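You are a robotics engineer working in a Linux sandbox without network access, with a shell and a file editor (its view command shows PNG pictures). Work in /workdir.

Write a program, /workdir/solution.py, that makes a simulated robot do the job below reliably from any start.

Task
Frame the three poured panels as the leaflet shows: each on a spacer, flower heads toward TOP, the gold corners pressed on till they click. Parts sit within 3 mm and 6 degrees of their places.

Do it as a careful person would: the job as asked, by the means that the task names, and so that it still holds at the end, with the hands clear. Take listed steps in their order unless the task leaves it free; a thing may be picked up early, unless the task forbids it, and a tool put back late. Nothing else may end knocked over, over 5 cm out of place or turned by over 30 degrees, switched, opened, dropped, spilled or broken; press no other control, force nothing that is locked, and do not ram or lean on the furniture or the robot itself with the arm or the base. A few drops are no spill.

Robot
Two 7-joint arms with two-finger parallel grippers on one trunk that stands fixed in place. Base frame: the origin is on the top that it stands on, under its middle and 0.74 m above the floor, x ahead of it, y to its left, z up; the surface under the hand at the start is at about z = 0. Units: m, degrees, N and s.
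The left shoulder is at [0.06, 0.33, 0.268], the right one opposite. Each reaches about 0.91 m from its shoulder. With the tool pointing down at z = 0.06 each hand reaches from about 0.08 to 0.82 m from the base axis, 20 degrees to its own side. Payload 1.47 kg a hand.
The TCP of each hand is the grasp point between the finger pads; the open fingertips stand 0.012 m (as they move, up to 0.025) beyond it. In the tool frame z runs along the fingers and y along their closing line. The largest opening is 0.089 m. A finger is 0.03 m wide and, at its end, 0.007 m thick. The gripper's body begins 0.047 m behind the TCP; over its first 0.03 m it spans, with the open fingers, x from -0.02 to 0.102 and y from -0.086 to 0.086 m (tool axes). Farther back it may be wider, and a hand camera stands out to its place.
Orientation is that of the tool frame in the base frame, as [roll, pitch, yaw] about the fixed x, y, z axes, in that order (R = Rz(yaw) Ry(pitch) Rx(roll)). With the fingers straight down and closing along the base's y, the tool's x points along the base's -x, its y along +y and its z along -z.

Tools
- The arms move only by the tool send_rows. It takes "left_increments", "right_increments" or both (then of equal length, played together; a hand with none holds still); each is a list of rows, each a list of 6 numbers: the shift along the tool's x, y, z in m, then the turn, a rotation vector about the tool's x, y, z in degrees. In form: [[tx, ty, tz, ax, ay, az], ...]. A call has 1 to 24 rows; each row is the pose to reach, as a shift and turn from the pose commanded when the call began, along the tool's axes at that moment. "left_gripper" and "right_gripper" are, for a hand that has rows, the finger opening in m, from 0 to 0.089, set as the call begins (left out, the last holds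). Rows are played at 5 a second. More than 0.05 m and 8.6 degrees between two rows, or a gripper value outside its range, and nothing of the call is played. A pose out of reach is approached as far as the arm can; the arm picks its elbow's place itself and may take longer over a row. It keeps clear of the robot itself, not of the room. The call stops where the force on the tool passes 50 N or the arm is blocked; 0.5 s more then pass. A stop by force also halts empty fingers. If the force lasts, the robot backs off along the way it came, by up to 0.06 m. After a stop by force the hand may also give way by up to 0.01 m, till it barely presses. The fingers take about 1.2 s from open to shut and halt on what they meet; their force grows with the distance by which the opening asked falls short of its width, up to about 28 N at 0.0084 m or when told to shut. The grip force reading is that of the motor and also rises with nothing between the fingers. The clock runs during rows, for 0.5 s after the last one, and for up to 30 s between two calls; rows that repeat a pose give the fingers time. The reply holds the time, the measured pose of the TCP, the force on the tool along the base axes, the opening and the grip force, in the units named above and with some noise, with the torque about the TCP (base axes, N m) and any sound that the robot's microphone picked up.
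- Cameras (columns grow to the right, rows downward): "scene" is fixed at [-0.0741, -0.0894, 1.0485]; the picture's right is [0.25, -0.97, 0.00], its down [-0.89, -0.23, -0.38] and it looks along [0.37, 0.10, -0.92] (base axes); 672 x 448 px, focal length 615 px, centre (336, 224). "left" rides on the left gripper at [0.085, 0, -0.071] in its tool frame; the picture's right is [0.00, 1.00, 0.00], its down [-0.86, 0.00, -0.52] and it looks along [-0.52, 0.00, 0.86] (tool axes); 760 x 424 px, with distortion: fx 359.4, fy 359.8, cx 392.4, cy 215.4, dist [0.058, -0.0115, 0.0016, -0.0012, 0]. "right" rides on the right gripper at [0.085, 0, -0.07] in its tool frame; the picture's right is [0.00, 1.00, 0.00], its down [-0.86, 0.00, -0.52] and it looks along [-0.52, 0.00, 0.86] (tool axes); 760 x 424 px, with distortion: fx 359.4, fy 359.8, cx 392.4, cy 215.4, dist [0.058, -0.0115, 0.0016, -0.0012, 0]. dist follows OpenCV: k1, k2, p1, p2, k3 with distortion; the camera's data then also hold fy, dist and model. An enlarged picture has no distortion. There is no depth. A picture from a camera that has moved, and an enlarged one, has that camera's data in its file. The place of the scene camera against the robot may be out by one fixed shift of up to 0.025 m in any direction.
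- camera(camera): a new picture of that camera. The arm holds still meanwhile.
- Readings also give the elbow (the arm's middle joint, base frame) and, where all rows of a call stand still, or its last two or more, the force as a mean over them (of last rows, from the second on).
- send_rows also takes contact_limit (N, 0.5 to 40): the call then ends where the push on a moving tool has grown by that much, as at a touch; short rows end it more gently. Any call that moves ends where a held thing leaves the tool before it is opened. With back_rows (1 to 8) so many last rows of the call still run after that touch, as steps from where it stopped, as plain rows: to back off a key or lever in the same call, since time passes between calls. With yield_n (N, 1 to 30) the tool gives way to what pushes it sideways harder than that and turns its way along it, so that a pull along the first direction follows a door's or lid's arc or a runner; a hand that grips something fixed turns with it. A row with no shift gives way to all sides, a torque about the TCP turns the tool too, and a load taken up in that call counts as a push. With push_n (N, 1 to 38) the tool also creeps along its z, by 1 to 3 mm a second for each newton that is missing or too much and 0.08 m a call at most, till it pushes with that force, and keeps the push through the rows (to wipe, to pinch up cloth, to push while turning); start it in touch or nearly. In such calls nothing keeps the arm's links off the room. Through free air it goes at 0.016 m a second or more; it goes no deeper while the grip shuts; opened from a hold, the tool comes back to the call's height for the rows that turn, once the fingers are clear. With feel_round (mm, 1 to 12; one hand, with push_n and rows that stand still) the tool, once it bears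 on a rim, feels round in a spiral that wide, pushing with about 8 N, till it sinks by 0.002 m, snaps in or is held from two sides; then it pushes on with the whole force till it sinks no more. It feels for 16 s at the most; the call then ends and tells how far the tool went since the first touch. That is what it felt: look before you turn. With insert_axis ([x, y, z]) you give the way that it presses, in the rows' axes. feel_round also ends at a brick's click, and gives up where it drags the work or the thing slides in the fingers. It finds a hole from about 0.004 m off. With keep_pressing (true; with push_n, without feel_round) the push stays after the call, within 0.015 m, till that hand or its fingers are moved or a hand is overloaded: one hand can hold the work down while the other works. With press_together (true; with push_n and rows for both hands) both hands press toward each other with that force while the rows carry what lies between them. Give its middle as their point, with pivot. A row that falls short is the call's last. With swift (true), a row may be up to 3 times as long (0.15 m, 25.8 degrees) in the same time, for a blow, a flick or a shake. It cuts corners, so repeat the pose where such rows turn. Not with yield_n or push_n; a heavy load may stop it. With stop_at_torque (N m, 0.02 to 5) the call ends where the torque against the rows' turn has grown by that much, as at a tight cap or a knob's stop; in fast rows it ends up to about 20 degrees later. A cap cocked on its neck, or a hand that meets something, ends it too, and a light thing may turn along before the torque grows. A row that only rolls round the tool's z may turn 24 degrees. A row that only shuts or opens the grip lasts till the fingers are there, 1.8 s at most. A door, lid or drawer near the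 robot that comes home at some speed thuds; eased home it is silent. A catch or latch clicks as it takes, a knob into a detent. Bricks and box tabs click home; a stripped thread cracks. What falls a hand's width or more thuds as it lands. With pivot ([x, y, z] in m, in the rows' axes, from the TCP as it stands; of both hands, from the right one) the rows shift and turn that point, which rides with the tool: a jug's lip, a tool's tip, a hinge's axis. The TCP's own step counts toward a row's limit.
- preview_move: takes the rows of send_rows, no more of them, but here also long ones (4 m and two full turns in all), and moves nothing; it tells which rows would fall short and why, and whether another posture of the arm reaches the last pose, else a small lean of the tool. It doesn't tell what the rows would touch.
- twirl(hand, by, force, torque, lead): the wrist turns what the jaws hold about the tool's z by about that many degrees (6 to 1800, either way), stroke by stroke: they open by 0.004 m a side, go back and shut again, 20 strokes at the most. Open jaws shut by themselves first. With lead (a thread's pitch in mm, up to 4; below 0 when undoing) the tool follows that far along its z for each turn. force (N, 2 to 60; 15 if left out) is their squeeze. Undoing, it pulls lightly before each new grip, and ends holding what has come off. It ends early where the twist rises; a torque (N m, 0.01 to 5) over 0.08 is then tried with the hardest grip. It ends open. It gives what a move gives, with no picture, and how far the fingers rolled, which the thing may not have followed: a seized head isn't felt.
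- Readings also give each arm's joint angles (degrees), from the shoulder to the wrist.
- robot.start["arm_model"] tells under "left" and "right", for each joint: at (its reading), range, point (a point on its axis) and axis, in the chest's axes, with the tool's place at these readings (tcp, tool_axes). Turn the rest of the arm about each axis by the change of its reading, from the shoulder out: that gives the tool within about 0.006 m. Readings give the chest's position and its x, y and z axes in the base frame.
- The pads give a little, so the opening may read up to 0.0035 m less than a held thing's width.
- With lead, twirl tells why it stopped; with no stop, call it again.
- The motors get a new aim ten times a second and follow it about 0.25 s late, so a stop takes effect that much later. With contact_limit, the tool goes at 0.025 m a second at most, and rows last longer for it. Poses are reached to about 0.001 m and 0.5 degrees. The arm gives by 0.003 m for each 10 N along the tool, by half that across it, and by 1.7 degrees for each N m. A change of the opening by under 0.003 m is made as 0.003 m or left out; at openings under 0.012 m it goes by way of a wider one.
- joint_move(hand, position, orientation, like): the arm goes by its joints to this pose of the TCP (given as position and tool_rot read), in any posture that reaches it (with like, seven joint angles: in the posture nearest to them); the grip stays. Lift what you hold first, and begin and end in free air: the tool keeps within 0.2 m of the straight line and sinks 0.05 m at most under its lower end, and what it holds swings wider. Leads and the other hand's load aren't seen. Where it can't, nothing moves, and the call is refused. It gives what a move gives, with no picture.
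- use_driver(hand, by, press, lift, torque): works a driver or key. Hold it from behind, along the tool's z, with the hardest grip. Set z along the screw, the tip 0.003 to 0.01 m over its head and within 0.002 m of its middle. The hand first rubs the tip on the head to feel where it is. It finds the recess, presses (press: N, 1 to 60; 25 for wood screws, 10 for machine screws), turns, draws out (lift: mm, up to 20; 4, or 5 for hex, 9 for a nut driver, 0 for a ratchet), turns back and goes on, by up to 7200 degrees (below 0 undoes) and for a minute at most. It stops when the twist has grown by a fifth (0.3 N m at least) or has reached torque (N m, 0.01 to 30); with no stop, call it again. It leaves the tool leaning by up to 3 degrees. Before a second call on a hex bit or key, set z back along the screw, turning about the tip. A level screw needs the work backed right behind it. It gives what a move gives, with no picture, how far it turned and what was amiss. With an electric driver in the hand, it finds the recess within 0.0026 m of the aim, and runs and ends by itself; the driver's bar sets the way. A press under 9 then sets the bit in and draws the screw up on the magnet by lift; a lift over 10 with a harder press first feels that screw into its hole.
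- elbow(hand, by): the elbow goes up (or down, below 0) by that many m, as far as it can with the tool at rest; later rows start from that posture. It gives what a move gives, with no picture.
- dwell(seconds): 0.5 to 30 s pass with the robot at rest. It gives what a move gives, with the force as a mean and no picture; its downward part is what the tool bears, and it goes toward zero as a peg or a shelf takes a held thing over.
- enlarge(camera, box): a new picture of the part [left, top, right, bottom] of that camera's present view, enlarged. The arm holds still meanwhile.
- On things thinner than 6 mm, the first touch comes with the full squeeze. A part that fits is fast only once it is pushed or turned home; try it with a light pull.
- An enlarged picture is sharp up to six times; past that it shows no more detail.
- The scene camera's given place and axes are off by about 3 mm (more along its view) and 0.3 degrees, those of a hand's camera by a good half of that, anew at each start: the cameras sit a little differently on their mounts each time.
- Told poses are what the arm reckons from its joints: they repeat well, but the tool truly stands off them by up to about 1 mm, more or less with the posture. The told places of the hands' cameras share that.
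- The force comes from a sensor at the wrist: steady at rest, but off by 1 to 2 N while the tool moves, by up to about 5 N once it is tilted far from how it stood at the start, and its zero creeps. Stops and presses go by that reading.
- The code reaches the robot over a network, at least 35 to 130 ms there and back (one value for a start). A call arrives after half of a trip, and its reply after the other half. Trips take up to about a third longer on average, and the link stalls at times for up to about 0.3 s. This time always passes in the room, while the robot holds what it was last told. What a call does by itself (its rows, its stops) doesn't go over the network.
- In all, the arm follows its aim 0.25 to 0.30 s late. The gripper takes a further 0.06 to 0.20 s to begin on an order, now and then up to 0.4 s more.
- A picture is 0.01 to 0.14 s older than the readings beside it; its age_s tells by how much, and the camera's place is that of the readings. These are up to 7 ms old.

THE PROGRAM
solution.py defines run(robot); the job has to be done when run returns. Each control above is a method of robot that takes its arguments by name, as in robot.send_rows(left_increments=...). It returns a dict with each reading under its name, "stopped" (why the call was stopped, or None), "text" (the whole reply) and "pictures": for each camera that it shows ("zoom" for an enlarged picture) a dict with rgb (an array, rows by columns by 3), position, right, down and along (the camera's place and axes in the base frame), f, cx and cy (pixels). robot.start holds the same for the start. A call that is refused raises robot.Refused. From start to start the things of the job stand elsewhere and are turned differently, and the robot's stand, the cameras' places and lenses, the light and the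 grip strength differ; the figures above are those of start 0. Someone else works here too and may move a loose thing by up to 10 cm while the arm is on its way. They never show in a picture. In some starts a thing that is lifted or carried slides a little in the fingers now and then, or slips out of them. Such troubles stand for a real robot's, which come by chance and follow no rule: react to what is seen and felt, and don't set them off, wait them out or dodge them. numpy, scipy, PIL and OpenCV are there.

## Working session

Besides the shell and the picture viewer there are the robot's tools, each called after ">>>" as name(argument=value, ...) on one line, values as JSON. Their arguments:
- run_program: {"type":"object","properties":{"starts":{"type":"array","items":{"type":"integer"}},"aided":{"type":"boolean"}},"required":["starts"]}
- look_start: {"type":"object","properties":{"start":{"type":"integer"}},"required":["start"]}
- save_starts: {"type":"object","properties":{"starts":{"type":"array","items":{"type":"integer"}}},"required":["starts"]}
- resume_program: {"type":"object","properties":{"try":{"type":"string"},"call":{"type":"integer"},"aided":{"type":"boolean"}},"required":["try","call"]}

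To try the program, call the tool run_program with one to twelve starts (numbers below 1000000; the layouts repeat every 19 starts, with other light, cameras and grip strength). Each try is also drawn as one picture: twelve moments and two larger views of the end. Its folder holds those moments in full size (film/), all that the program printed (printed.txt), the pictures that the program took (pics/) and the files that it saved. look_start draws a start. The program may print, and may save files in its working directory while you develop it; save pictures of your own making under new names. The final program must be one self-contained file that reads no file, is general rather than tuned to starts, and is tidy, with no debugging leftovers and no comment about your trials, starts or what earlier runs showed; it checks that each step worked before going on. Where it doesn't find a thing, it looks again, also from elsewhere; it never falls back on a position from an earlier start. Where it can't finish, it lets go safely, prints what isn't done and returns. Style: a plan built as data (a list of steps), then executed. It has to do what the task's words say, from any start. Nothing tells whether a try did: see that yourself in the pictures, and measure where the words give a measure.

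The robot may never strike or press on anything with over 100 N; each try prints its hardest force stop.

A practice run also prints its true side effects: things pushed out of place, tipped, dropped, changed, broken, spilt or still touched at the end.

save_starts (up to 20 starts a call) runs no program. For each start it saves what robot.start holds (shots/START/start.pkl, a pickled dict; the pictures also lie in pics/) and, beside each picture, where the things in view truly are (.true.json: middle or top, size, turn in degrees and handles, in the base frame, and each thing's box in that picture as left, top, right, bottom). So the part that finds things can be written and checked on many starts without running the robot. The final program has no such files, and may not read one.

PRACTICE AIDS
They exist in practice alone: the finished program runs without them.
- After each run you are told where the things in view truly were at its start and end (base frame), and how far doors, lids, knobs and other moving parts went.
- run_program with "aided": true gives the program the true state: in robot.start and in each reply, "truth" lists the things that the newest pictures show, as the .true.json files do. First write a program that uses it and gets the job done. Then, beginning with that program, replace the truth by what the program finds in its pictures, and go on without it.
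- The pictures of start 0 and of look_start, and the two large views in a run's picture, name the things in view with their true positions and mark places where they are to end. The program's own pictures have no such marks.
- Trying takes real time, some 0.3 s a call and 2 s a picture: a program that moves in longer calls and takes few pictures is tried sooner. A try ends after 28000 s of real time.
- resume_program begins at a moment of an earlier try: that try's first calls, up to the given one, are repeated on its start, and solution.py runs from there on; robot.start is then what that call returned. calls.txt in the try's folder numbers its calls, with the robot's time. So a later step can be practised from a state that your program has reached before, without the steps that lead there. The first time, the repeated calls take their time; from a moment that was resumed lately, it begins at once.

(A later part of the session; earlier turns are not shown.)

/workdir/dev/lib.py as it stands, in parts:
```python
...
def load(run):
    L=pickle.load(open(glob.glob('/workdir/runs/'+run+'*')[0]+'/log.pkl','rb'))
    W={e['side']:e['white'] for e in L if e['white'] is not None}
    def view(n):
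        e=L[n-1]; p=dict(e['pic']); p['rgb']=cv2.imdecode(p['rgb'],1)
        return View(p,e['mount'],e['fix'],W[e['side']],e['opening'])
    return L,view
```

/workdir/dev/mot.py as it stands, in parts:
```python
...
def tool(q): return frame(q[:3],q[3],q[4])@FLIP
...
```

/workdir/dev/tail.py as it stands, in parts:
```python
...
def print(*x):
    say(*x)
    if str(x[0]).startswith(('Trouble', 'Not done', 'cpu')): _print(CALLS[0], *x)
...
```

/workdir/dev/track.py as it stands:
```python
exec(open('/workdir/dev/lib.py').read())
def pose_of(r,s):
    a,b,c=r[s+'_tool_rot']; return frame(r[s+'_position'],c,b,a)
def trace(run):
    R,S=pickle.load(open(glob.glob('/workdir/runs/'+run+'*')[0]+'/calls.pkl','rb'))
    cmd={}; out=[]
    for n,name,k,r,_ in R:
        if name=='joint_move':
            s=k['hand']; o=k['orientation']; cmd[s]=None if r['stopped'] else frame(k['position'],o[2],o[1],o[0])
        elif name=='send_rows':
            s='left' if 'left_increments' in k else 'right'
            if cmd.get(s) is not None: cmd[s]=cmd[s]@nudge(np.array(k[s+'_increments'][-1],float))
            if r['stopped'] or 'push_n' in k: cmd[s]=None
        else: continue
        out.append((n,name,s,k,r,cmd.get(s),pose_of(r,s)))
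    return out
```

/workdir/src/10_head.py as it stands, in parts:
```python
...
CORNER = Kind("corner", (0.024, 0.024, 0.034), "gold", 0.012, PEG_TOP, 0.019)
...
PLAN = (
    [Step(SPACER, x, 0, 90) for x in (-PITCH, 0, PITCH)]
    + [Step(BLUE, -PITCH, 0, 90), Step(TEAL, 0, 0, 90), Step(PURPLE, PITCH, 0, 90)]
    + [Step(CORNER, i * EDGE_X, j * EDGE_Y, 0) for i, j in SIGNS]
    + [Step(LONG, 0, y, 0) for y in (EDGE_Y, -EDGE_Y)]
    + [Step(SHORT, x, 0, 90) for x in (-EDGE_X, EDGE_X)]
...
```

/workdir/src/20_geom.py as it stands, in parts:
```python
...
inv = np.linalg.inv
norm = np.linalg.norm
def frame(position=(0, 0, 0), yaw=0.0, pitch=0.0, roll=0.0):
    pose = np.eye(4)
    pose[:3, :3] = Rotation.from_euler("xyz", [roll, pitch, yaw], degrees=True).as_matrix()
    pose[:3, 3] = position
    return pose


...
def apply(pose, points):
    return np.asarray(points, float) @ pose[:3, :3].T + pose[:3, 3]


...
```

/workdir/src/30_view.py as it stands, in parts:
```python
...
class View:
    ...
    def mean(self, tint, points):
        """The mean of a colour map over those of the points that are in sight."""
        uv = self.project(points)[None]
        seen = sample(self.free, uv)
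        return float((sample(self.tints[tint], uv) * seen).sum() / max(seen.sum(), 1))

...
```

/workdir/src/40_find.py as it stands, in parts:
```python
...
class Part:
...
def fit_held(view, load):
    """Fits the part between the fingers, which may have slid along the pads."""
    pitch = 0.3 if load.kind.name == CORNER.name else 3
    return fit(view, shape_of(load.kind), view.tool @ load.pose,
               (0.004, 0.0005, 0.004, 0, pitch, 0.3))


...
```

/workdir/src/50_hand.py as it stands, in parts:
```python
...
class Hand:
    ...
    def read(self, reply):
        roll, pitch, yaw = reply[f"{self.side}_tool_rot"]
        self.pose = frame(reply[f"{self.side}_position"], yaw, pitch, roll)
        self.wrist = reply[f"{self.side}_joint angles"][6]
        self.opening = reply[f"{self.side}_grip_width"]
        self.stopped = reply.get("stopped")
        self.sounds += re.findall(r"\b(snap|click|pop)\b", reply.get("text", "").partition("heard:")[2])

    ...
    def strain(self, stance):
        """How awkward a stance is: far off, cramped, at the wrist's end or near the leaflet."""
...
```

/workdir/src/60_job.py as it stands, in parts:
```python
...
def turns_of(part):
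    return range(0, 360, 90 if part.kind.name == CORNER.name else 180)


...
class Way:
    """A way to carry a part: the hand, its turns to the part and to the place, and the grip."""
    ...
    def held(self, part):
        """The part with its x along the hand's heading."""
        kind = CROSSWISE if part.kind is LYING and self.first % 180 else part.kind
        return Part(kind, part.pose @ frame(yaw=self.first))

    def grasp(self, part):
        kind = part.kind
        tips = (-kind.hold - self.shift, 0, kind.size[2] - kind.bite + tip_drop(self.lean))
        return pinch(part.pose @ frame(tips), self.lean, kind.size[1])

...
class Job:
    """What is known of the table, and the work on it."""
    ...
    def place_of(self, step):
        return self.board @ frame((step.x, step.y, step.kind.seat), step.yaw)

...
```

```bash
cd /workdir && cat > dev/layouts.py <<'E'
exec(open('/workdir/dev/lib.py').read())
import json
def things(s):
    T=json.load(open(glob.glob(f'/workdir/shots/{s}/pics/*scene.true.json')[0]))
    T=T if isinstance(T,list) else T['things']
    return [t for t in T if 'size' in t]
class FakeRobot:
    start=pickle.load(open('/workdir/shots/0/start.pkl','rb'))
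E
cat > /tmp/a.py <<'E'
exec(open('/workdir/dev/layouts.py').read())
job=Job(FakeRobot)
for s in range(19):
    T=things(s); b=[t for t in T if 'board' in t['name']][0]
    B=frame((*b['centre'][:2],0),b['yaw']); job.board=B
    sp=np.mean([t['centre'][:2] for t in T if 'spacer' in t['name'] or 'canvas' in t['name']],0)
    out=[]
    for st in PLAN[6:]:
        place=job.place_of(st); best={}
        for h in job.hands:
          for lean in (0,15,-15,30):
            for turn in turns_of(Part(st.kind,place)):
                c=h.strain(Way(h,0,turn,0,lean).grasp(Part(st.kind,place@frame(yaw=turn))))+abs(lean)/10
                if c<best.get(h.side,(99,))[0]: best[h.side]=(c,lean)
        out.append('%.1f/%d|%.1f/%d'%(*best['right'],*best['left']))
    print(s,b['centre'][:2],b['yaw'],sp.round(2),' '.join(out))
    print('     ',[(t['name'][:4],*np.round(t['centre'][:2],2).tolist(),t['tilt']) for t in T if 'corner' in t['name']])
E
python3 /tmp/a.py
```

```text
0 [0.256, 0.023] -22.0 [ 0.31 -0.3 ] 2.3/0|2.3/0 0.5/0|0.0/0 0.1/0|0.6/0 0.6/0|0.3/0 0.5/0|0.1/0 0.1/0|0.3/0 0.4/0|0.4/0 0.3/0|0.4/0
      [('corn', 0.34, 0.21, 90), ('corn', 0.29, 0.22, 90), ('corn', 0.47, 0.23, 90), ('corn', 0.42, 0.21, 90)]
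1 [0.288, 0.033] 175.0 [ 0.31 -0.3 ] 0.8/0|0.2/0 0.3/0|0.6/0 0.4/0|0.0/0 0.1/0|0.2/0 0.2/0|0.4/0 0.6/0|0.1/0 0.5/0|0.4/0 1.1/0|1.1/0
      [('corn', 0.48, 0.27, 90), ('corn', 0.28, 0.23, 0), ('corn', 0.24, 0.22, 90), ('corn', 0.39, 0.24, 90)]
2 [0.298, 0.065] -99.0 [ 0.36 -0.24] 0.7/0|0.0/0 1.1/0|0.2/0 0.1/0|0.2/0 0.2/0|0.5/0 0.6/0|0.4/0 0.4/0|0.1/0 0.9/0|0.1/0 0.2/0|0.4/0
      [('corn', 0.2, 0.27, 90), ('corn', 0.28, 0.29, 90), ('corn', 0.47, 0.3, 90), ('corn', 0.46, 0.24, 90)]
3 [0.332, -0.002] -9.0 [ 0.33 -0.27] 0.1/0|0.3/0 0.4/0|0.1/0 0.3/0|0.9/0 1.2/0|0.9/0 0.6/0|0.2/0 0.2/0|0.5/0 0.2/0|0.1/0 0.9/0|0.9/0
      [('corn', 0.22, 0.19, 90), ('corn', 0.3, 0.2, 90), ('corn', 0.35, 0.2, 0), ('corn', 0.41, 0.2, 0)]
4 [0.293, 0.018] 83.0 [ 0.31 -0.29] 0.2/0|0.7/0 0.0/0|0.3/0 0.8/0|0.2/0 0.5/0|0.0/0 0.3/0|0.1/0 0.5/0|0.4/0 0.1/0|0.5/0 0.7/0|0.1/0
      [('corn', 0.28, 0.23, 0), ('corn', 0.48, 0.32, 90), ('corn', 0.42, 0.27, 90)]
5 [0.305, -0.016] -170.0 [ 0.3  -0.34] 0.7/0|0.3/0 0.4/0|0.8/0 0.2/0|0.1/0 0.0/0|0.4/0 0.2/0|0.6/0 0.4/0|0.2/0 0.5/0|0.5/0 0.3/0|0.2/0
      [('corn', 0.43, 0.23, 90), ('corn', 0.25, 0.18, 90), ('corn', 0.39, 0.17, 90), ('corn', 0.48, 0.24, 90)]
6 [0.332, -0.008] 13.0 [ 0.31 -0.29] 0.1/0|0.4/0 0.2/0|0.1/0 1.2/0|1.5/0 0.9/0|0.3/0 0.5/0|0.2/0 0.2/0|0.6/0 0.1/0|0.2/0 0.8/0|0.8/0
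      [('corn', 0.24, 0.22, 0), ('corn', 0.3, 0.22, 0), ('corn', 0.41, 0.21, 90), ('corn', 0.48, 0.3, 90)]
7 [0.299, 0.032] -90.0 [ 0.3 -0.3] 0.5/0|0.0/0 0.9/0|0.2/0 0.1/0|0.3/0 0.2/0|0.7/0 0.5/0|0.4/0 0.3/0|0.1/0 0.7/0|0.1/0 0.1/0|0.5/0
      [('corn', 0.47, 0.22, 90), ('corn', 0.34, 0.23, 0)]
8 [0.232, 0.013] -85.0 [ 0.31 -0.31] 0.4/0|0.1/0 0.7/0|0.1/0 0.1/0|0.3/0 0.1/0|0.5/0 0.4/0|0.3/0 3.0/0|2.9/0 0.5/0|0.1/0 0.1/0|0.5/0
      [('corn', 0.2, 0.23, 90), ('corn', 0.39, 0.21, 90), ('corn', 0.42, 0.25, 90), ('corn', 0.49, 0.28, 90)]
9 [0.307, 0.067] -88.0 [ 0.31 -0.25] 0.7/0|0.9/0 1.2/0|0.1/0 0.1/0|0.2/0 0.3/0|0.6/0 0.6/0|0.4/0 0.3/0|0.1/0 0.9/0|0.1/0 0.2/0|0.4/0
      [('corn', 0.2, 0.26, 90), ('corn', 0.2, 0.31, 90), ('corn', 0.46, 0.31, 90), ('corn', 0.42, 0.29, 90)]
10 [0.304, -0.076] -83.0 [ 0.27 -0.4 ] 0.2/0|0.1/0 0.5/0|0.3/0 1.5/-15|0.8/0 0.2/0|1.2/0 0.3/0|0.6/0 0.1/0|0.4/0 0.3/0|0.2/0 0.1/0|1.0/0
      [('corn', 0.21, 0.11, 90), ('corn', 0.48, 0.17, 90), ('corn', 0.49, 0.1, 90), ('corn', 0.42, 0.24, 90)]
11 [0.303, 0.027] -89.0 [ 0.31 -0.29] 0.5/0|0.0/0 0.9/0|0.2/0 0.1/0|0.3/0 0.2/0|0.7/0 0.5/0|0.4/0 0.3/0|0.2/0 0.7/0|0.1/0 0.1/0|0.5/0
      [('corn', 0.2, 0.25, 90), ('corn', 0.41, 0.23, 90), ('corn', 0.37, 0.23, 90), ('corn', 0.47, 0.26, 90)]
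12 [0.206, -0.094] -86.0 [ 0.3  -0.41] 2.5/0|2.4/0 0.3/0|0.2/0 5.3/30|3.5/0 0.1/0|1.0/0 0.2/0|0.5/0 2.0/15|1.9/0 0.2/0|0.1/0 1.5/-15|0.9/0
      [('corn', 0.48, 0.24, 90), ('corn', 0.33, 0.14, 90), ('corn', 0.24, 0.12, 90), ('corn', 0.4, 0.13, 0)]
13 [0.263, 0.008] 90.0 [ 0.31 -0.3 ] 0.2/0|0.7/0 0.0/0|0.3/0 0.7/0|0.1/0 0.4/0|0.0/0 1.2/0|1.3/0 0.4/0|0.4/0 0.1/0|0.5/0 0.6/0|0.1/0
      [('corn', 0.22, 0.23, 0), ('corn', 0.28, 0.23, 0), ('corn', 0.32, 0.23, 90), ('corn', 0.4, 0.23, 0)]
14 [0.269, 0.023] -79.0 [ 0.31 -0.3 ] 0.4/0|0.0/0 0.8/0|0.1/0 0.1/0|0.4/0 0.2/0|0.6/0 0.5/0|0.3/0 0.6/0|0.5/0 0.6/0|0.1/0 0.1/0|0.5/0
      [('corn', 0.37, 0.22, 90), ('corn', 0.47, 0.2, 90), ('corn', 0.42, 0.3, 90), ('corn', 0.49, 0.31, 90)]
15 [0.323, -0.026] -1.0 [ 0.31 -0.3 ] 0.0/0|0.4/0 0.3/0|0.1/0 0.3/0|1.0/0 0.8/0|0.4/0 0.5/0|0.2/0 0.2/0|0.6/0 0.1/0|0.2/0 0.5/0|0.7/0
      [('corn', 0.48, 0.31, 90), ('corn', 0.42, 0.3, 90), ('corn', 0.3, 0.22, 90), ('corn', 0.35, 0.21, 90)]
16 [0.257, -0.068] -171.0 [ 0.3 -0.4] 0.4/0|0.2/0 0.2/0|0.9/0 1.4/0|1.5/0 1.5/-15|0.6/0 0.1/0|0.7/0 0.3/0|0.2/0 0.3/0|0.5/0 0.5/0|0.5/0
      [('corn', 0.38, 0.14, 90), ('corn', 0.42, 0.2, 90), ('corn', 0.48, 0.17, 90), ('corn', 0.29, 0.12, 90)]
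17 [0.308, -0.272] -92.0 [ 0.27 -0.59] 0.0/0|0.5/0 0.2/0|1.0/0 1.5/-15|4.0/15 0.1/0|5.0/30 0.2/0|1.7/0 1.5/-15|1.3/0 0.1/0|0.7/0 0.0/0|6.7/0
      [('corn', 0.37, -0.09, 90), ('corn', 0.46, -0.08, 90), ('corn', 0.48, -0.01, 90)]
18 [0.299, -0.271] 9.0 [ 0.26 -0.58] 2.5/-15|5.1/15 1.5/-15|0.7/0 0.2/0|4.4/30 0.2/0|1.0/0 0.1/0|0.8/0 0.1/0|6.2/0 10.5/0|3.8/0 0.2/0|1.8/0
      [('corn', 0.2, -0.04, 90), ('corn', 0.29, -0.07, 0), ('corn', 0.43, 0.02, 90), ('corn', 0.39, -0.08, 90)]
```

```bash
cd /workdir && python3 - <<'E'
import pickle
s=pickle.load(open('shots/0/start.pkl','rb'))
m=s['arm_model']['right']
print(m.keys() if isinstance(m,dict) else m)
for k,v in m.items():
    if isinstance(v,list):
        for j in v: print(k,j)
    else: print(k,v)
E
cat dev/mot.py | head -60
```

```text
dict_keys(['at', 'range', 'point', 'axis', 'slides', 'tcp', 'tool_axes'])
at 83.4
at -18.94
at -51.74
at 122.5
at -15.69
at 70.37
at -141.4
range [-175.0, 175.0]
range [-116.0, 118.0]
range [-175.0, 175.0]
range [-3.0, 181.0]
range [-175.0, 175.0]
range [-95.0, 178.0]
range [-175.0, 175.0]
point [0.06, -0.33, 0.0]
point [0.06, -0.33, 0.0]
point [0.0491, -0.4245, 0.2772]
point [0.0936, -0.3987, 0.2877]
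point [0.378, -0.1979, 0.2419]
point [0.378, -0.1979, 0.2419]
point [0.4371, -0.1506, 0.1447]
axis [0.0, 0.0, 1.0]
axis [-0.9934, 0.1149, 0.0]
axis [-0.0373, -0.3225, 0.9458]
axis [-0.5298, 0.8089, 0.2549]
axis [0.7347, 0.5879, -0.3387]
axis [-0.6247, 0.7809, 0.0005]
axis [-0.0026, -0.0014, -1.0]
slides False
slides False
slides False
slides False
slides False
slides False
slides False
tcp 0.4367
tcp -0.1508
tcp -0.0051
tool_axes [-1.0, -0.001, 0.0026]
tool_axes [-0.001, 1.0, -0.0014]
tool_axes [-0.0026, -0.0014, -1.0]
import numpy as np, cv2, pickle, time
from scipy.spatial.transform import Rotation
np.set_printoptions(precision=4, suppress=True, linewidth=160)
DOWN=np.diag([-1.,1,-1])
def frame(position=(0,0,0), yaw=0., pitch=0., roll=0.):
    m=np.eye(4); m[:3,:3]=Rotation.from_euler('xyz',[roll,pitch,yaw],degrees=True).as_matrix(); m[:3,3]=position; return m
FLIP=np.diag([-1.,1,-1,1])
def tool(q): return frame(q[:3],q[3],q[4])@FLIP
def wrap(a,period=360): return (a+period/2)%period-period/2
class Arm:
    def __init__(s,robot,side):
        s.robot,s.side=robot,side; s.sign=1 if side=='left' else -1
        s.shoulder=np.array([0.06,0.33*s.sign]); s.read(robot.start); s.aim=s.pose.copy()
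    def read(s,r):
        s.reply=r; roll,pitch,yaw=r[s.side+'_tool_rot']
        s.pose=frame(r[s.side+'_position'],yaw,pitch,roll); s.wrist=r[s.side+'_joint angles'][6]; s.opening=r[s.side+'_grip_width']
    def bearing(s,p): return np.degrees(np.arctan2(p[1]-s.shoulder[1],p[0]-s.shoulder[0]))
    def here(s):
        m=s.aim@FLIP; yaw=np.degrees(np.arctan2(-m[0,1],m[1,1])); lean=np.degrees(np.arctan2(-m[2,0],m[2,2]))
        guess=s.bearing(m[:3,3])+180+s.sign*s.wrist
        return np.r_[m[:3,3],guess+wrap(yaw-guess),lean]
    def unwound(s,q):
        q=np.array(q,float); mid=s.bearing(q)+180; q[3]=mid+wrap(q[3]-mid); return q
    def rows(s,qs):
        inv=np.linalg.inv(s.aim); out=[]; last=np.zeros(3)
        for q in qs:
            m=inv@tool(q); v=Rotation.from_matrix(m[:3,:3]).as_rotvec(degrees=True)
            w=v*(1-360/max(np.linalg.norm(v),1e-9))
            last=v if np.linalg.norm(v-last)<=np.linalg.norm(w-last) else w
            out.append(np.r_[m[:3,3],last].tolist())
        return out
    def route(s,a,b):
        if abs(a[3]-b[3])<20: return [b]
        c,d=a.copy(),b.copy(); c[0]=np.clip(c[0],.28,.37); d[0]=np.clip(d[0],.28,.37); return [c,d,b]
    def dense(s,qs,step,turn):
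        out=[];a=s.here()
        for b in qs:
            d=b-a; n=int(np.ceil(max(np.linalg.norm(d[:3])/step,np.hypot(d[3],d[4])/turn)-1e-3))
            out+=[a+d*k/n for k in range(1,n+1)]; a=b
        return out or [a]
    def reaches(s,qs):
        t=s.robot.preview_move(**{s.side+'_increments':s.rows(s.dense(qs,.2,30))})['text']
        if 'short' in t: print(s.side,qs[-1],t)
        return 'short' not in t
    def move(s,qs,grip=None,step=.045,**kw):
        qs=s.dense(qs,step,8)
        for k in range(0,len(qs),24):
            a={s.side+'_increments':s.rows(qs[k:k+24])}
            if grip is not None: a[s.side+'_gripper']=grip
            s.read(s.robot.send_rows(**a,**kw)); s.aim=tool(qs[k:k+24][-1])
            e=np.linalg.inv(s.aim)@s.pose
            if s.reply['stopped'] or np.linalg.norm(e[:3,3])>.004 or np.abs(e[:3,:3]-np.eye(3)).max()>.035:
                print('OFF',s.side,e[:3,3],s.reply['text'].split('\n')[-1]); s.aim=s.pose.copy(); return False
        return True
    def travel(s,q,**kw):
        qs=s.route(s.here(),s.unwound(q))
        return s.reaches(qs) and s.move(qs,**kw)
```

```bash
cd /workdir && for d in runs/019*; do echo "== $d"; grep -E "survey" $d/log.txt | head -1 | cut -c1-330; grep -E " drag " $d/log.txt | cut -c1-100 | head -3; grep -c " drag " $d/log.txt; done
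```

```text
== runs/019_start0
 67/13 L survey [0.26 0.02] -22 lon(312,424,0) sho(312,280,0) spa(234,-297,0) spa(234,-381,0) blu(388,-379,0) sho(312,328,0) pur(388,-295,0) lon(312,376,0) corL(294,216,83) corL(426,208,167) spa(232,-211,0) corL(336,206,173) corL(466,228,0) tea(388,-211,0) tea(368,-211,0)
201/30 R drag   [-15.    -0.02   0.  ] None
217/31 R drag   [15.    0.05  0.  ] stopped in row 2 (right hand): the force on the tool changed by 
235/32 R drag   [-15.    -0.06   0.  ] None
13
== runs/019_start23
 68/13 L survey [0.29 0.02] 83 blu(388,-381,0) spa(236,-259,0) lon(310,428,0) spa(236,-381,0) sho(310,284,0) pur(388,-295,0) corL(484,322,109) spa(236,-211,0) corL(422,278,173) sho(310,332,0) lon(310,380,0) tea(388,-211,0) cor(280,230,172) cor(216,230,7) tea(368,-211,0)
220/31 R drag   [15.   -0.04  0.  ] stopped in row 2 (right hand): the force on the tool changed by 
234/32 R drag   [-15.     0.03   0.  ] stopped in row 7 (right hand): the force on the tool changed 
250/33 R drag   [-15.     0.02   0.  ] stopped in row 6 (right hand): the force on the tool changed 
9
== runs/019_start28
 67/13 L survey [0.31 0.07] -88 spa(232,-241,0) spa(232,-325,0) blu(386,-325,0) lon(312,476,0) spa(232,-155,0) lon(312,426,0) pur(386,-241,0) corL(426,288,83) corL(468,310,96) tea(386,-155,0) sho(312,378,0) sho(312,330,0) corL(194,262,102) corL(200,312,12) tea(366,-155,0)
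239/31 R drag   [-10.6  -10.61   0.  ] None
255/33 R drag   [-15.    -0.02   0.  ] stopped in row 4 (right hand): the force on the tool changed 
269/34 R drag   [ -0.02 -15.     0.  ] stopped in row 3 (right hand): the force on the tool changed 
8
== runs/019_start29
 67/13 L survey [ 0.3  -0.08] -83 lon(312,276,0) spa(200,-469,24) lon(312,324,0) sho(312,228,0) corL(478,170,45) corL(486,98,77) corL(208,106,6) sho(312,180,0) corL(426,234,6) spa(190,-393,176) blu(344,-485,177) spa(194,-309,176) pur(348,-399,177) tea(352,-315,177) tea(330,-315,0)
201/30 R drag   [-14.99   0.61   0.  ] stopped in row 5 (right hand): the force on the tool changed 
218/31 R drag   [-29.98   1.2    0.  ] stopped in row 8 (right hand): the force on the tool changed 
237/33 R drag   [-11.05 -10.14   0.  ] stopped in row 3 (right hand): the force on the tool changed 
16
== runs/019_start3
 67/13 L survey [ 0.33 -0.  ] -9 spa(236,-373,176) sho(322,302,0) spa(240,-265,176) blu(390,-383,177) sho(320,254,177) pur(396,-299,177) lon(324,396,177) lon(324,348,177) spa(246,-205,176) corL(308,198,115) tea(400,-213,177) cor(414,196,7) cor(352,198,7) corL(220,192,12) tea(382,-211,177)
199/30 R drag   [-11.21  -9.96   0.  ] stopped in row 6 (right hand): the force on the tool changed 
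213/31 R drag   [-14.97   0.92   0.  ] stopped in row 7 (right hand): the force on the tool changed 
227/32 R drag   [ -0.89 -14.97   0.  ] stopped in row 3 (right hand): the force on the tool changed 
8
== runs/019_start31
 67/13 L survey [ 0.21 -0.1 ] -86 lon(310,276,0) spa(220,-405,0) spa(220,-491,0) sho(310,226,0) blu(376,-491,0) lon(310,324,0) sho(310,178,0) spa(222,-321,0) pur(376,-405,0) corL(478,240,167) corL(238,116,77) corL(330,140,154) tea(376,-321,0) cor(404,128,7) tea(356,-321,0)
0
== runs/019_start36
 68/13 L survey [ 0.31 -0.27] -92 blu(334,-689,171) spa(196,-581,169) spa(182,-663,169) lon(312,128,0) lon(312,78,0) sho(312,-17,0) spa(210,-497,169) sho(312,30,0) corL(288,-75,83) pur(346,-605,171) corL(370,-89,167) tea(360,-521,171) corL(462,-83,70) corL(478,-7,173) tea(340,-517,171)
205/30 R drag   [-14.81   2.36   0.  ] None
220/31 R drag   [-14.81   2.35   0.  ] stopped in row 5 (right hand): the force on the tool changed 
238/33 R drag   [14.82 -2.34  0.  ] stopped in row 3 (right hand): the force on the tool changed by 
9
== runs/019_start37
 69/13 L survey [ 0.3  -0.27] 9 spa(178,-615,165) spa(206,-487,165) lon(328,124,177) cor(286,-71,172) corL(390,-79,6) spa(184,-569,165) lon(326,76,177) sho(320,-19,177) sho(322,28,177) blu(316,-689,168) corL(436,16,83) pur(338,-605,168) corL(200,-39,77) tea(358,-523,168) tea(338,-519,168)
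198/30 R drag   [29.18 -6.98  0.  ] stopped in row 2 (right hand): the force on the tool changed by 
212/31 R drag   [38.3  23.63  0.  ] stopped in row 3 (right hand): the force on the tool changed by 
226/32 R drag   [ 43.79 -10.38   0.  ] stopped in row 2 (right hand): the force on the tool changed 
9
```

```bash
cd /workdir && cat > dev/slides.py <<'E'
exec(open('/workdir/dev/track.py').read())
def events(run):
    R,S=pickle.load(open(run+'/calls.pkl','rb'))
    prev=None; held={}
    for n,name,k,r,_ in R:
        if 'truth' not in r or not r['truth'] or 'left_position' not in r: continue
        T=[t for t in r['truth'] if 'size' in t]
        for s in('left','right'):
            P=pose_of(r,s); w=r[s+'_grip_width']; g=r[s+'_grasp_force']
            c=[(norm(np.array(t['centre'])-P[:3,3]),t) for t in T if 'tray' not in t['name'] and 'board' not in t['name']]
            if g>15 and w>0.012 and c and min(c,key=lambda x:x[0])[0]<0.1:
                c=[(abs(apply(inv(P),t['centre'])[1])+abs(apply(inv(P),t['centre'])[2]-0.01),t) for d,t in c if d<0.1]
                t=min(c,key=lambda x:x[0])[1]; loc=apply(inv(P),t['centre'])*1000
                if s in held and held[s][0]==t['name'] and norm(loc-held[s][1])>2.6: print('  ',n,name,s,t['name'],'slid',(loc-held[s][1]).round(1),'z',round(P[2,3],3), 'tilt',t['tilt'])
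                held[s]=(t['name'],loc)
            else: held.pop(s,None)
for d in sorted(glob.glob('/workdir/runs/'+sys.argv[1]+'*')): print(d); events(d)
E
python3 dev/slides.py 019 | head -70
```

```text
/workdir/runs/019_start0
   623 send_rows right corner block slid [-2.5 -0.6 -0.8] z 0.063 tilt 1
/workdir/runs/019_start23
   400 joint_move right teal canvas panel slid [ 2.5  1.1 -0.2] z 0.11 tilt 0
/workdir/runs/019_start28
/workdir/runs/019_start29
   968 joint_move right corner block slid [-0.2 -0.3  2.7] z 0.111 tilt 0
   1001 joint_move right corner block slid [-0.2 -0.6  3.2] z 0.11 tilt 92
   1079 joint_move right corner block slid [ 0.  -0.3  3.1] z 0.11 tilt 92
/workdir/runs/019_start3
   744 send_rows left corner block slid [-0.8  0.4 -4.3] z 0.068 tilt 0
   752 send_rows left corner block slid [ 3.  -0.9 -0.6] z 0.078 tilt 0
   753 send_rows left corner block slid [ -1.7   0.7 -12.3] z 0.069 tilt 0
   754 send_rows left corner block slid [-1.3 -0.3 -3.5] z 0.066 tilt 0
   755 send_rows left corner block slid [ -3.7   0.6 -11.2] z 0.055 tilt 0
   896 send_rows left corner block slid [ 0.7 -0.  -3.7] z 0.047 tilt 0
/workdir/runs/019_start31
   210 send_rows right teal canvas panel slid [0.6 0.5 7.7] z 0.1 tilt 0
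   362 joint_move right corner block slid [-0.2  0.2  2.6] z 0.112 tilt 0
   441 joint_move right corner block slid [-0.  -0.   3.6] z 0.112 tilt 0
/workdir/runs/019_start36
/workdir/runs/019_start37
   141 send_rows right spacer block slid [-1.1  0.1  3.8] z 0.11 tilt 0
   644 joint_move right corner block slid [ 0.3 -0.2  2.8] z 0.11 tilt 93
   947 joint_move right long moulding slid [-0.5  0.1  3.1] z 0.11 tilt 3
   966 send_rows right corner block slid [ -3.6  -0.7 -22.3] z 0.046 tilt 0
   1029 send_rows left corner block slid [ -6.6   1.7 -24.4] z 0.05 tilt 0
```

```bash
cd /workdir && grep -h " press " runs/019_*/log.txt | cut -c1-90 | head -40; cat > /tmp/a.py <<'E'
exec(open('/workdir/dev/lib.py').read())
import os
def truth_err(e,v,f,k):
    c=apply(f.pose,(0,0,k.size[2]/2)); T=[t for t in e['truth'] if 'size' in t and 'corner' in t['name']]
    t=min(T,key=lambda t:norm(np.array(t['centre'])-c)); return (v.tool[:3,:3].T@(c-t['centre'])*1000)
for d in sorted(glob.glob('runs/01[89]_*')):
    L,view=load(os.path.basename(d))
    for n,e in enumerate(L,1):
        if e['load'] and e['load'][0]=='corner':
            v=view(n); out=[]
            for tint in('gold','warm'):
                k=replace(CORNER,tint=tint); f=fit_held(v,Part(k,e['load'][1]))
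                out.append('%s %.2f'%(truth_err(e,v,f,k).round(1),f.share))
            print(d[5:],n,*out)
E
python3 /tmp/a.py
```

```text
583/67 R press  [ 0.  -0.7 -0.1] F [-0. -0.  2.] ['snap']
659/73 R press  [ 0.9 -0.3 -0.6] F [ 0. -1.  0.] ['snap']
736/79 R press  [ 0.7  0.  -0. ] F [-1. -0.  2.] ['snap']
810/85 R press  [0.7 0.9 0.1] F [ 0. -0.  1.] ['snap']
477/59 L press  [-0.1 -0.7 -0. ] F [-0.  1.  1.] ['snap']
522/62 R press  [ 0.7  0.2 -0.5] F [0. 0. 1.] ['snap']
612/68 R press  [ 0.2  0.8 -0.7] F [-0. -0.  1.] ['snap']
704/74 R press  [ 0.8  0.5 -0.7] F [0. 0. 0.] ['snap']
560/65 R press  [0.3 0.3 0.1] F [0. 0. 0.] ['snap']
657/71 R press  [ 0.5  0.8 -0.8] F [ 1.  0. -1.] ['snap']
751/77 R press  [0.2 0.5 0.1] F [1. 0. 0.] ['snap']
838/83 R press  [ 0.5 -0.9  0.1] F [ 0. -0.  0.] ['snap']
904/102 R press  [ 0.3  0.3 -0. ] F [ 0. -1.  0.] ['snap']
982/108 R press  [ 0.5 -1.  -1. ] F [ 0.  0. -1.] ['snap']
1061/114 R press  [ 0.7  0.1 -0.1] F [-0.  0. -1.] ['snap']
1138/120 R press  [ 0.1 -0.5 -0.2] F [-1. -0. -0.] ['snap']
436/56 L press  [ 0.1 -0.5 -0.1] F [0. 0. 0.] ['snap']
471/59 L press  [0.8 0.2 0.4] F [ 0. -0.  0.] ['snap']
614/74 R press  [ 0.3  0.6 -0.1] F [0. 0. 1.] ['snap']
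692/80 R press  [-0.3  0.6 -0.3] F [0. 0. 1.] ['snap']
291/40 L press  [ 0.5  0.6 -0.3] F [-1.  0.  1.] ['snap']
376/46 R press  [ 0.6  0.2 -0.3] F [-1. -1.  1.] ['snap']
573/71 R press  [ 0.4  0.9 -0. ] F [-0.  0.  2.] ['snap']
647/77 R press  [-0.1 -0.2  0.5] F [-0.  0.  1.] ['snap']
725/83 R press  [-0.3  0.4 -0.3] F [-0.  0.  1.] ['snap']
801/89 R press  [0.5 0.6 0.3] F [-1.  1.  1.] ['snap']
818/104 R press  [ 0.5  0.3 -0.2] F [-1.  0.  1.] ['snap']
895/110 R press  [ 0.  -0.1 -0.8] F [-0.  0. -0.] ['snap']
018_start3 41 [ 0.1  0.3 -0.6] 0.91 [ 0.1  0.3 -0.6] 1.00
018_start3 42 [-0.7 -0.2 -0.4] 0.79 [-0.5 -0.2 -0.5] 1.00
018_start3 43 [-0.5  0.2 -0.3] 0.94 [-0.5  0.2 -0.3] 1.00
018_start3 44 [-0.7  0.1 -0.1] 0.91 [-0.7  0.2 -0.1] 1.00
018_start3 53 [ 0.5 -0.6 -0.1] 1.00 [ 0.5 -0.6 -0.1] 1.00
018_start3 54 [ 0.2 -0.4 -0.6] 1.00 [ 0.3 -0.4 -0.7] 1.00
018_start3 63 [ 0.4  0.7 -0.4] 0.97 [ 0.4  0.8 -0.5] 1.00
018_start3 64 [ 0.4  0.3 -0.2] 1.00 [ 0.4  0.3 -0.2] 1.00
018_start3 67 [ 0.7  0.2 -0.2] 1.00 [ 0.7  0.2 -0.2] 1.00
018_start3 68 [0.3 0.1 0.2] 0.97 [0.2 0.1 0.3] 1.00
018_start3 69 [-0.  -0.2  0. ] 1.00 [-0.  -0.2  0. ] 1.00
018_start3 70 [ 0.2 -0.3  0.4] 1.00 [ 0.3 -0.3  0.4] 1.00
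018_start3 79 [-0.7  0.   0.4] 0.79 [-0.6  0.   0.3] 0.85
018_start3 80 [-0.4 -0.5  0.2] 0.76 [-0.4 -0.5  0.1] 0.79
018_start3 81 [-0.8 -0.3 -0.1] 0.77 [-0.7 -0.3 -0.2] 0.80
018_start3 82 [-1.2  0.1  0.8] 0.77 [-1.1  0.2  0.8] 0.77
018_start3 99 [-0.2  0.3 -0.6] 0.82 [-0.2  0.3 -0.5] 0.97
018_start3 108 [-0.3  0.3 -0.9] 0.91 [-0.4  0.3 -0.9] 0.91
018_start3 114 [-0.4  0.7 -0.5] 0.81 [-0.5  0.7 -0.5] 1.00
018_start3 115 [-0.9  0.8  0.4] 0.86 [-0.9  0.9  0.5] 1.00
018_start3 116 [-0.7  0.4 -0.5] 0.83 [-0.7  0.4 -0.4] 1.00
018_start3 125 [ 0.  -0.2 -0.7] 0.89 [ 0.  -0.1 -0.7] 1.00
018_start3 126 [ 0.1 -0.  -0.7] 0.89 [ 0.2  0.  -0.7] 1.00
018_start3 127 [ 0.1 -0.6 -0.3] 0.92 [ 0.1 -0.6 -0.3] 1.00
018_start3 128 [ 0.4 -0.9 -0.2] 0.86 [ 0.5 -0.9 -0.2] 1.00
018_start3 137 [-0.5  0.  -0.7] 0.79 [ 0.9  0.  -3. ] 0.73
018_start3 143 [-0.9  0.3 -0.4] 0.84 [-0.8  0.2 -0.5] 0.92
018_start4 89 [ 0.3  0.3 -0.4] 0.87 [ 0.2  0.4 -0.3] 1.00
018_start4 93 [-0.  -0.5 -0.3] 0.92 [-0.  -0.5 -0.3] 0.92
018_start4 99 [-0.5  0.8 -0.5] 0.76 [-0.4  0.8 -0.6] 0.94
018_start4 105 [ 0.3  1.1 -0.2] 0.68 [ 0.1  1.2 -0.1] 0.97
019_start0 66 [-0.1  1.6 -0.4] 0.92 [-0.1  1.6 -0.3] 0.86
019_start0 72 [-1.9 -0.5 -0.4] 0.84 [-2.  -0.5 -0.3] 0.97
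019_start0 78 [-1.6 -1.1  0. ] 0.68 [-1.6 -1.1 -0. ] 0.95
019_start0 84 [-1.3 -0.8 -0.2] 0.72 [-1.1 -0.8 -0.4] 1.00
019_start23 58 [-1.2  0.8 -0.3] 0.97 [-1.2  0.8 -0.3] 1.00
019_start23 61 [-0.2  0.   0.1] 0.83 [-0.2  0.1  0.1] 0.97
019_start23 67 [-0.4  0.8 -0.4] 0.77 [-0.3  0.9 -0.5] 0.91
019_start23 73 [0.  0.6 0.2] 0.80 [-0.1  0.8  0.3] 0.94
019_start28 64 [-0.  -0.3 -0.5] 0.83 [-0.1 -0.2 -0.4] 1.00
019_start28 70 [-0.  -0.7 -0.4] 0.76 [ 0.1 -0.6 -0.5] 1.00
019_start28 76 [-0.9 -0.4  0.3] 0.71 [-1.1 -0.4  0.4] 1.00
019_start28 82 [-0.5  0.2 -0.2] 0.86 [-0.5  0.2 -0.2] 1.00
019_start29 75 [-6.3 -0.4  5.2] 0.53 [ 0.2 -0.4 -0.2] 0.97
019_start29 76 [-9.1 -0.5  7.1] 0.58 [-0.  -0.5 -0.3] 0.92
019_start29 101 [ 0.6 -0.4 -1.2] 0.88 [ 0.5 -0.3 -1.1] 1.00
019_start29 107 [-1.3  0.4 -0.1] 0.95 [-1.3  0.4 -0.1] 1.00
019_start29 113 [-0.9  0.6  1.1] 0.81 [-1.1  0.7  1.2] 1.00
019_start29 119 [-0.3  0.4 -0.3] 0.88 [-0.4  0.4 -0.2] 1.00
019_start3 75 [-0.4  0.4  0.4] 0.90 [-0.4  0.4  0.4] 1.00
019_start3 89 [-0.4 -0.1  0.6] 0.95 [-0.4 -0.1  0.7] 1.00
019_start3 103 [-0.   0.1 -0.8] 0.77 [-0.1  0.1 -0.7] 1.00
019_start3 109 [-0.2  0.3 -0.3] 0.82 [-0.2  0.4 -0.3] 0.97
019_start31 39 [ 0.2  1.6 -0.3] 1.00 [ 0.3  1.5 -0.4] 0.80
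019_start31 45 [-1.2  0.1 -0.3] 0.79 [-1.2  0.1 -0.3] 1.00
019_start36 70 [-1.4  0.9 -0.1] 0.89 [-1.4  0.9  0. ] 1.00
019_start36 76 [-0.5  0.9  0. ] 0.83 [-0.5  0.9 -0. ] 1.00
019_start36 82 [-0.6  0.1  0.3] 0.80 [-0.6  0.2  0.3] 1.00
019_start36 88 [-0.6  0.4 -0.2] 0.81 [-0.6  0.4 -0.1] 1.00
019_start37 75 [-0.4  0.4  0.4] 0.90 [-0.4  0.4  0.4] 1.00
019_start37 89 [-0.4 -0.1  0.6] 0.95 [-0.4 -0.1  0.7] 1.00
019_start37 103 [-0.   0.1 -0.8] 0.77 [-0.1  0.1 -0.7] 1.00
019_start37 109 [-0.2  0.3 -0.3] 0.82 [-0.2  0.4 -0.3] 0.97
```

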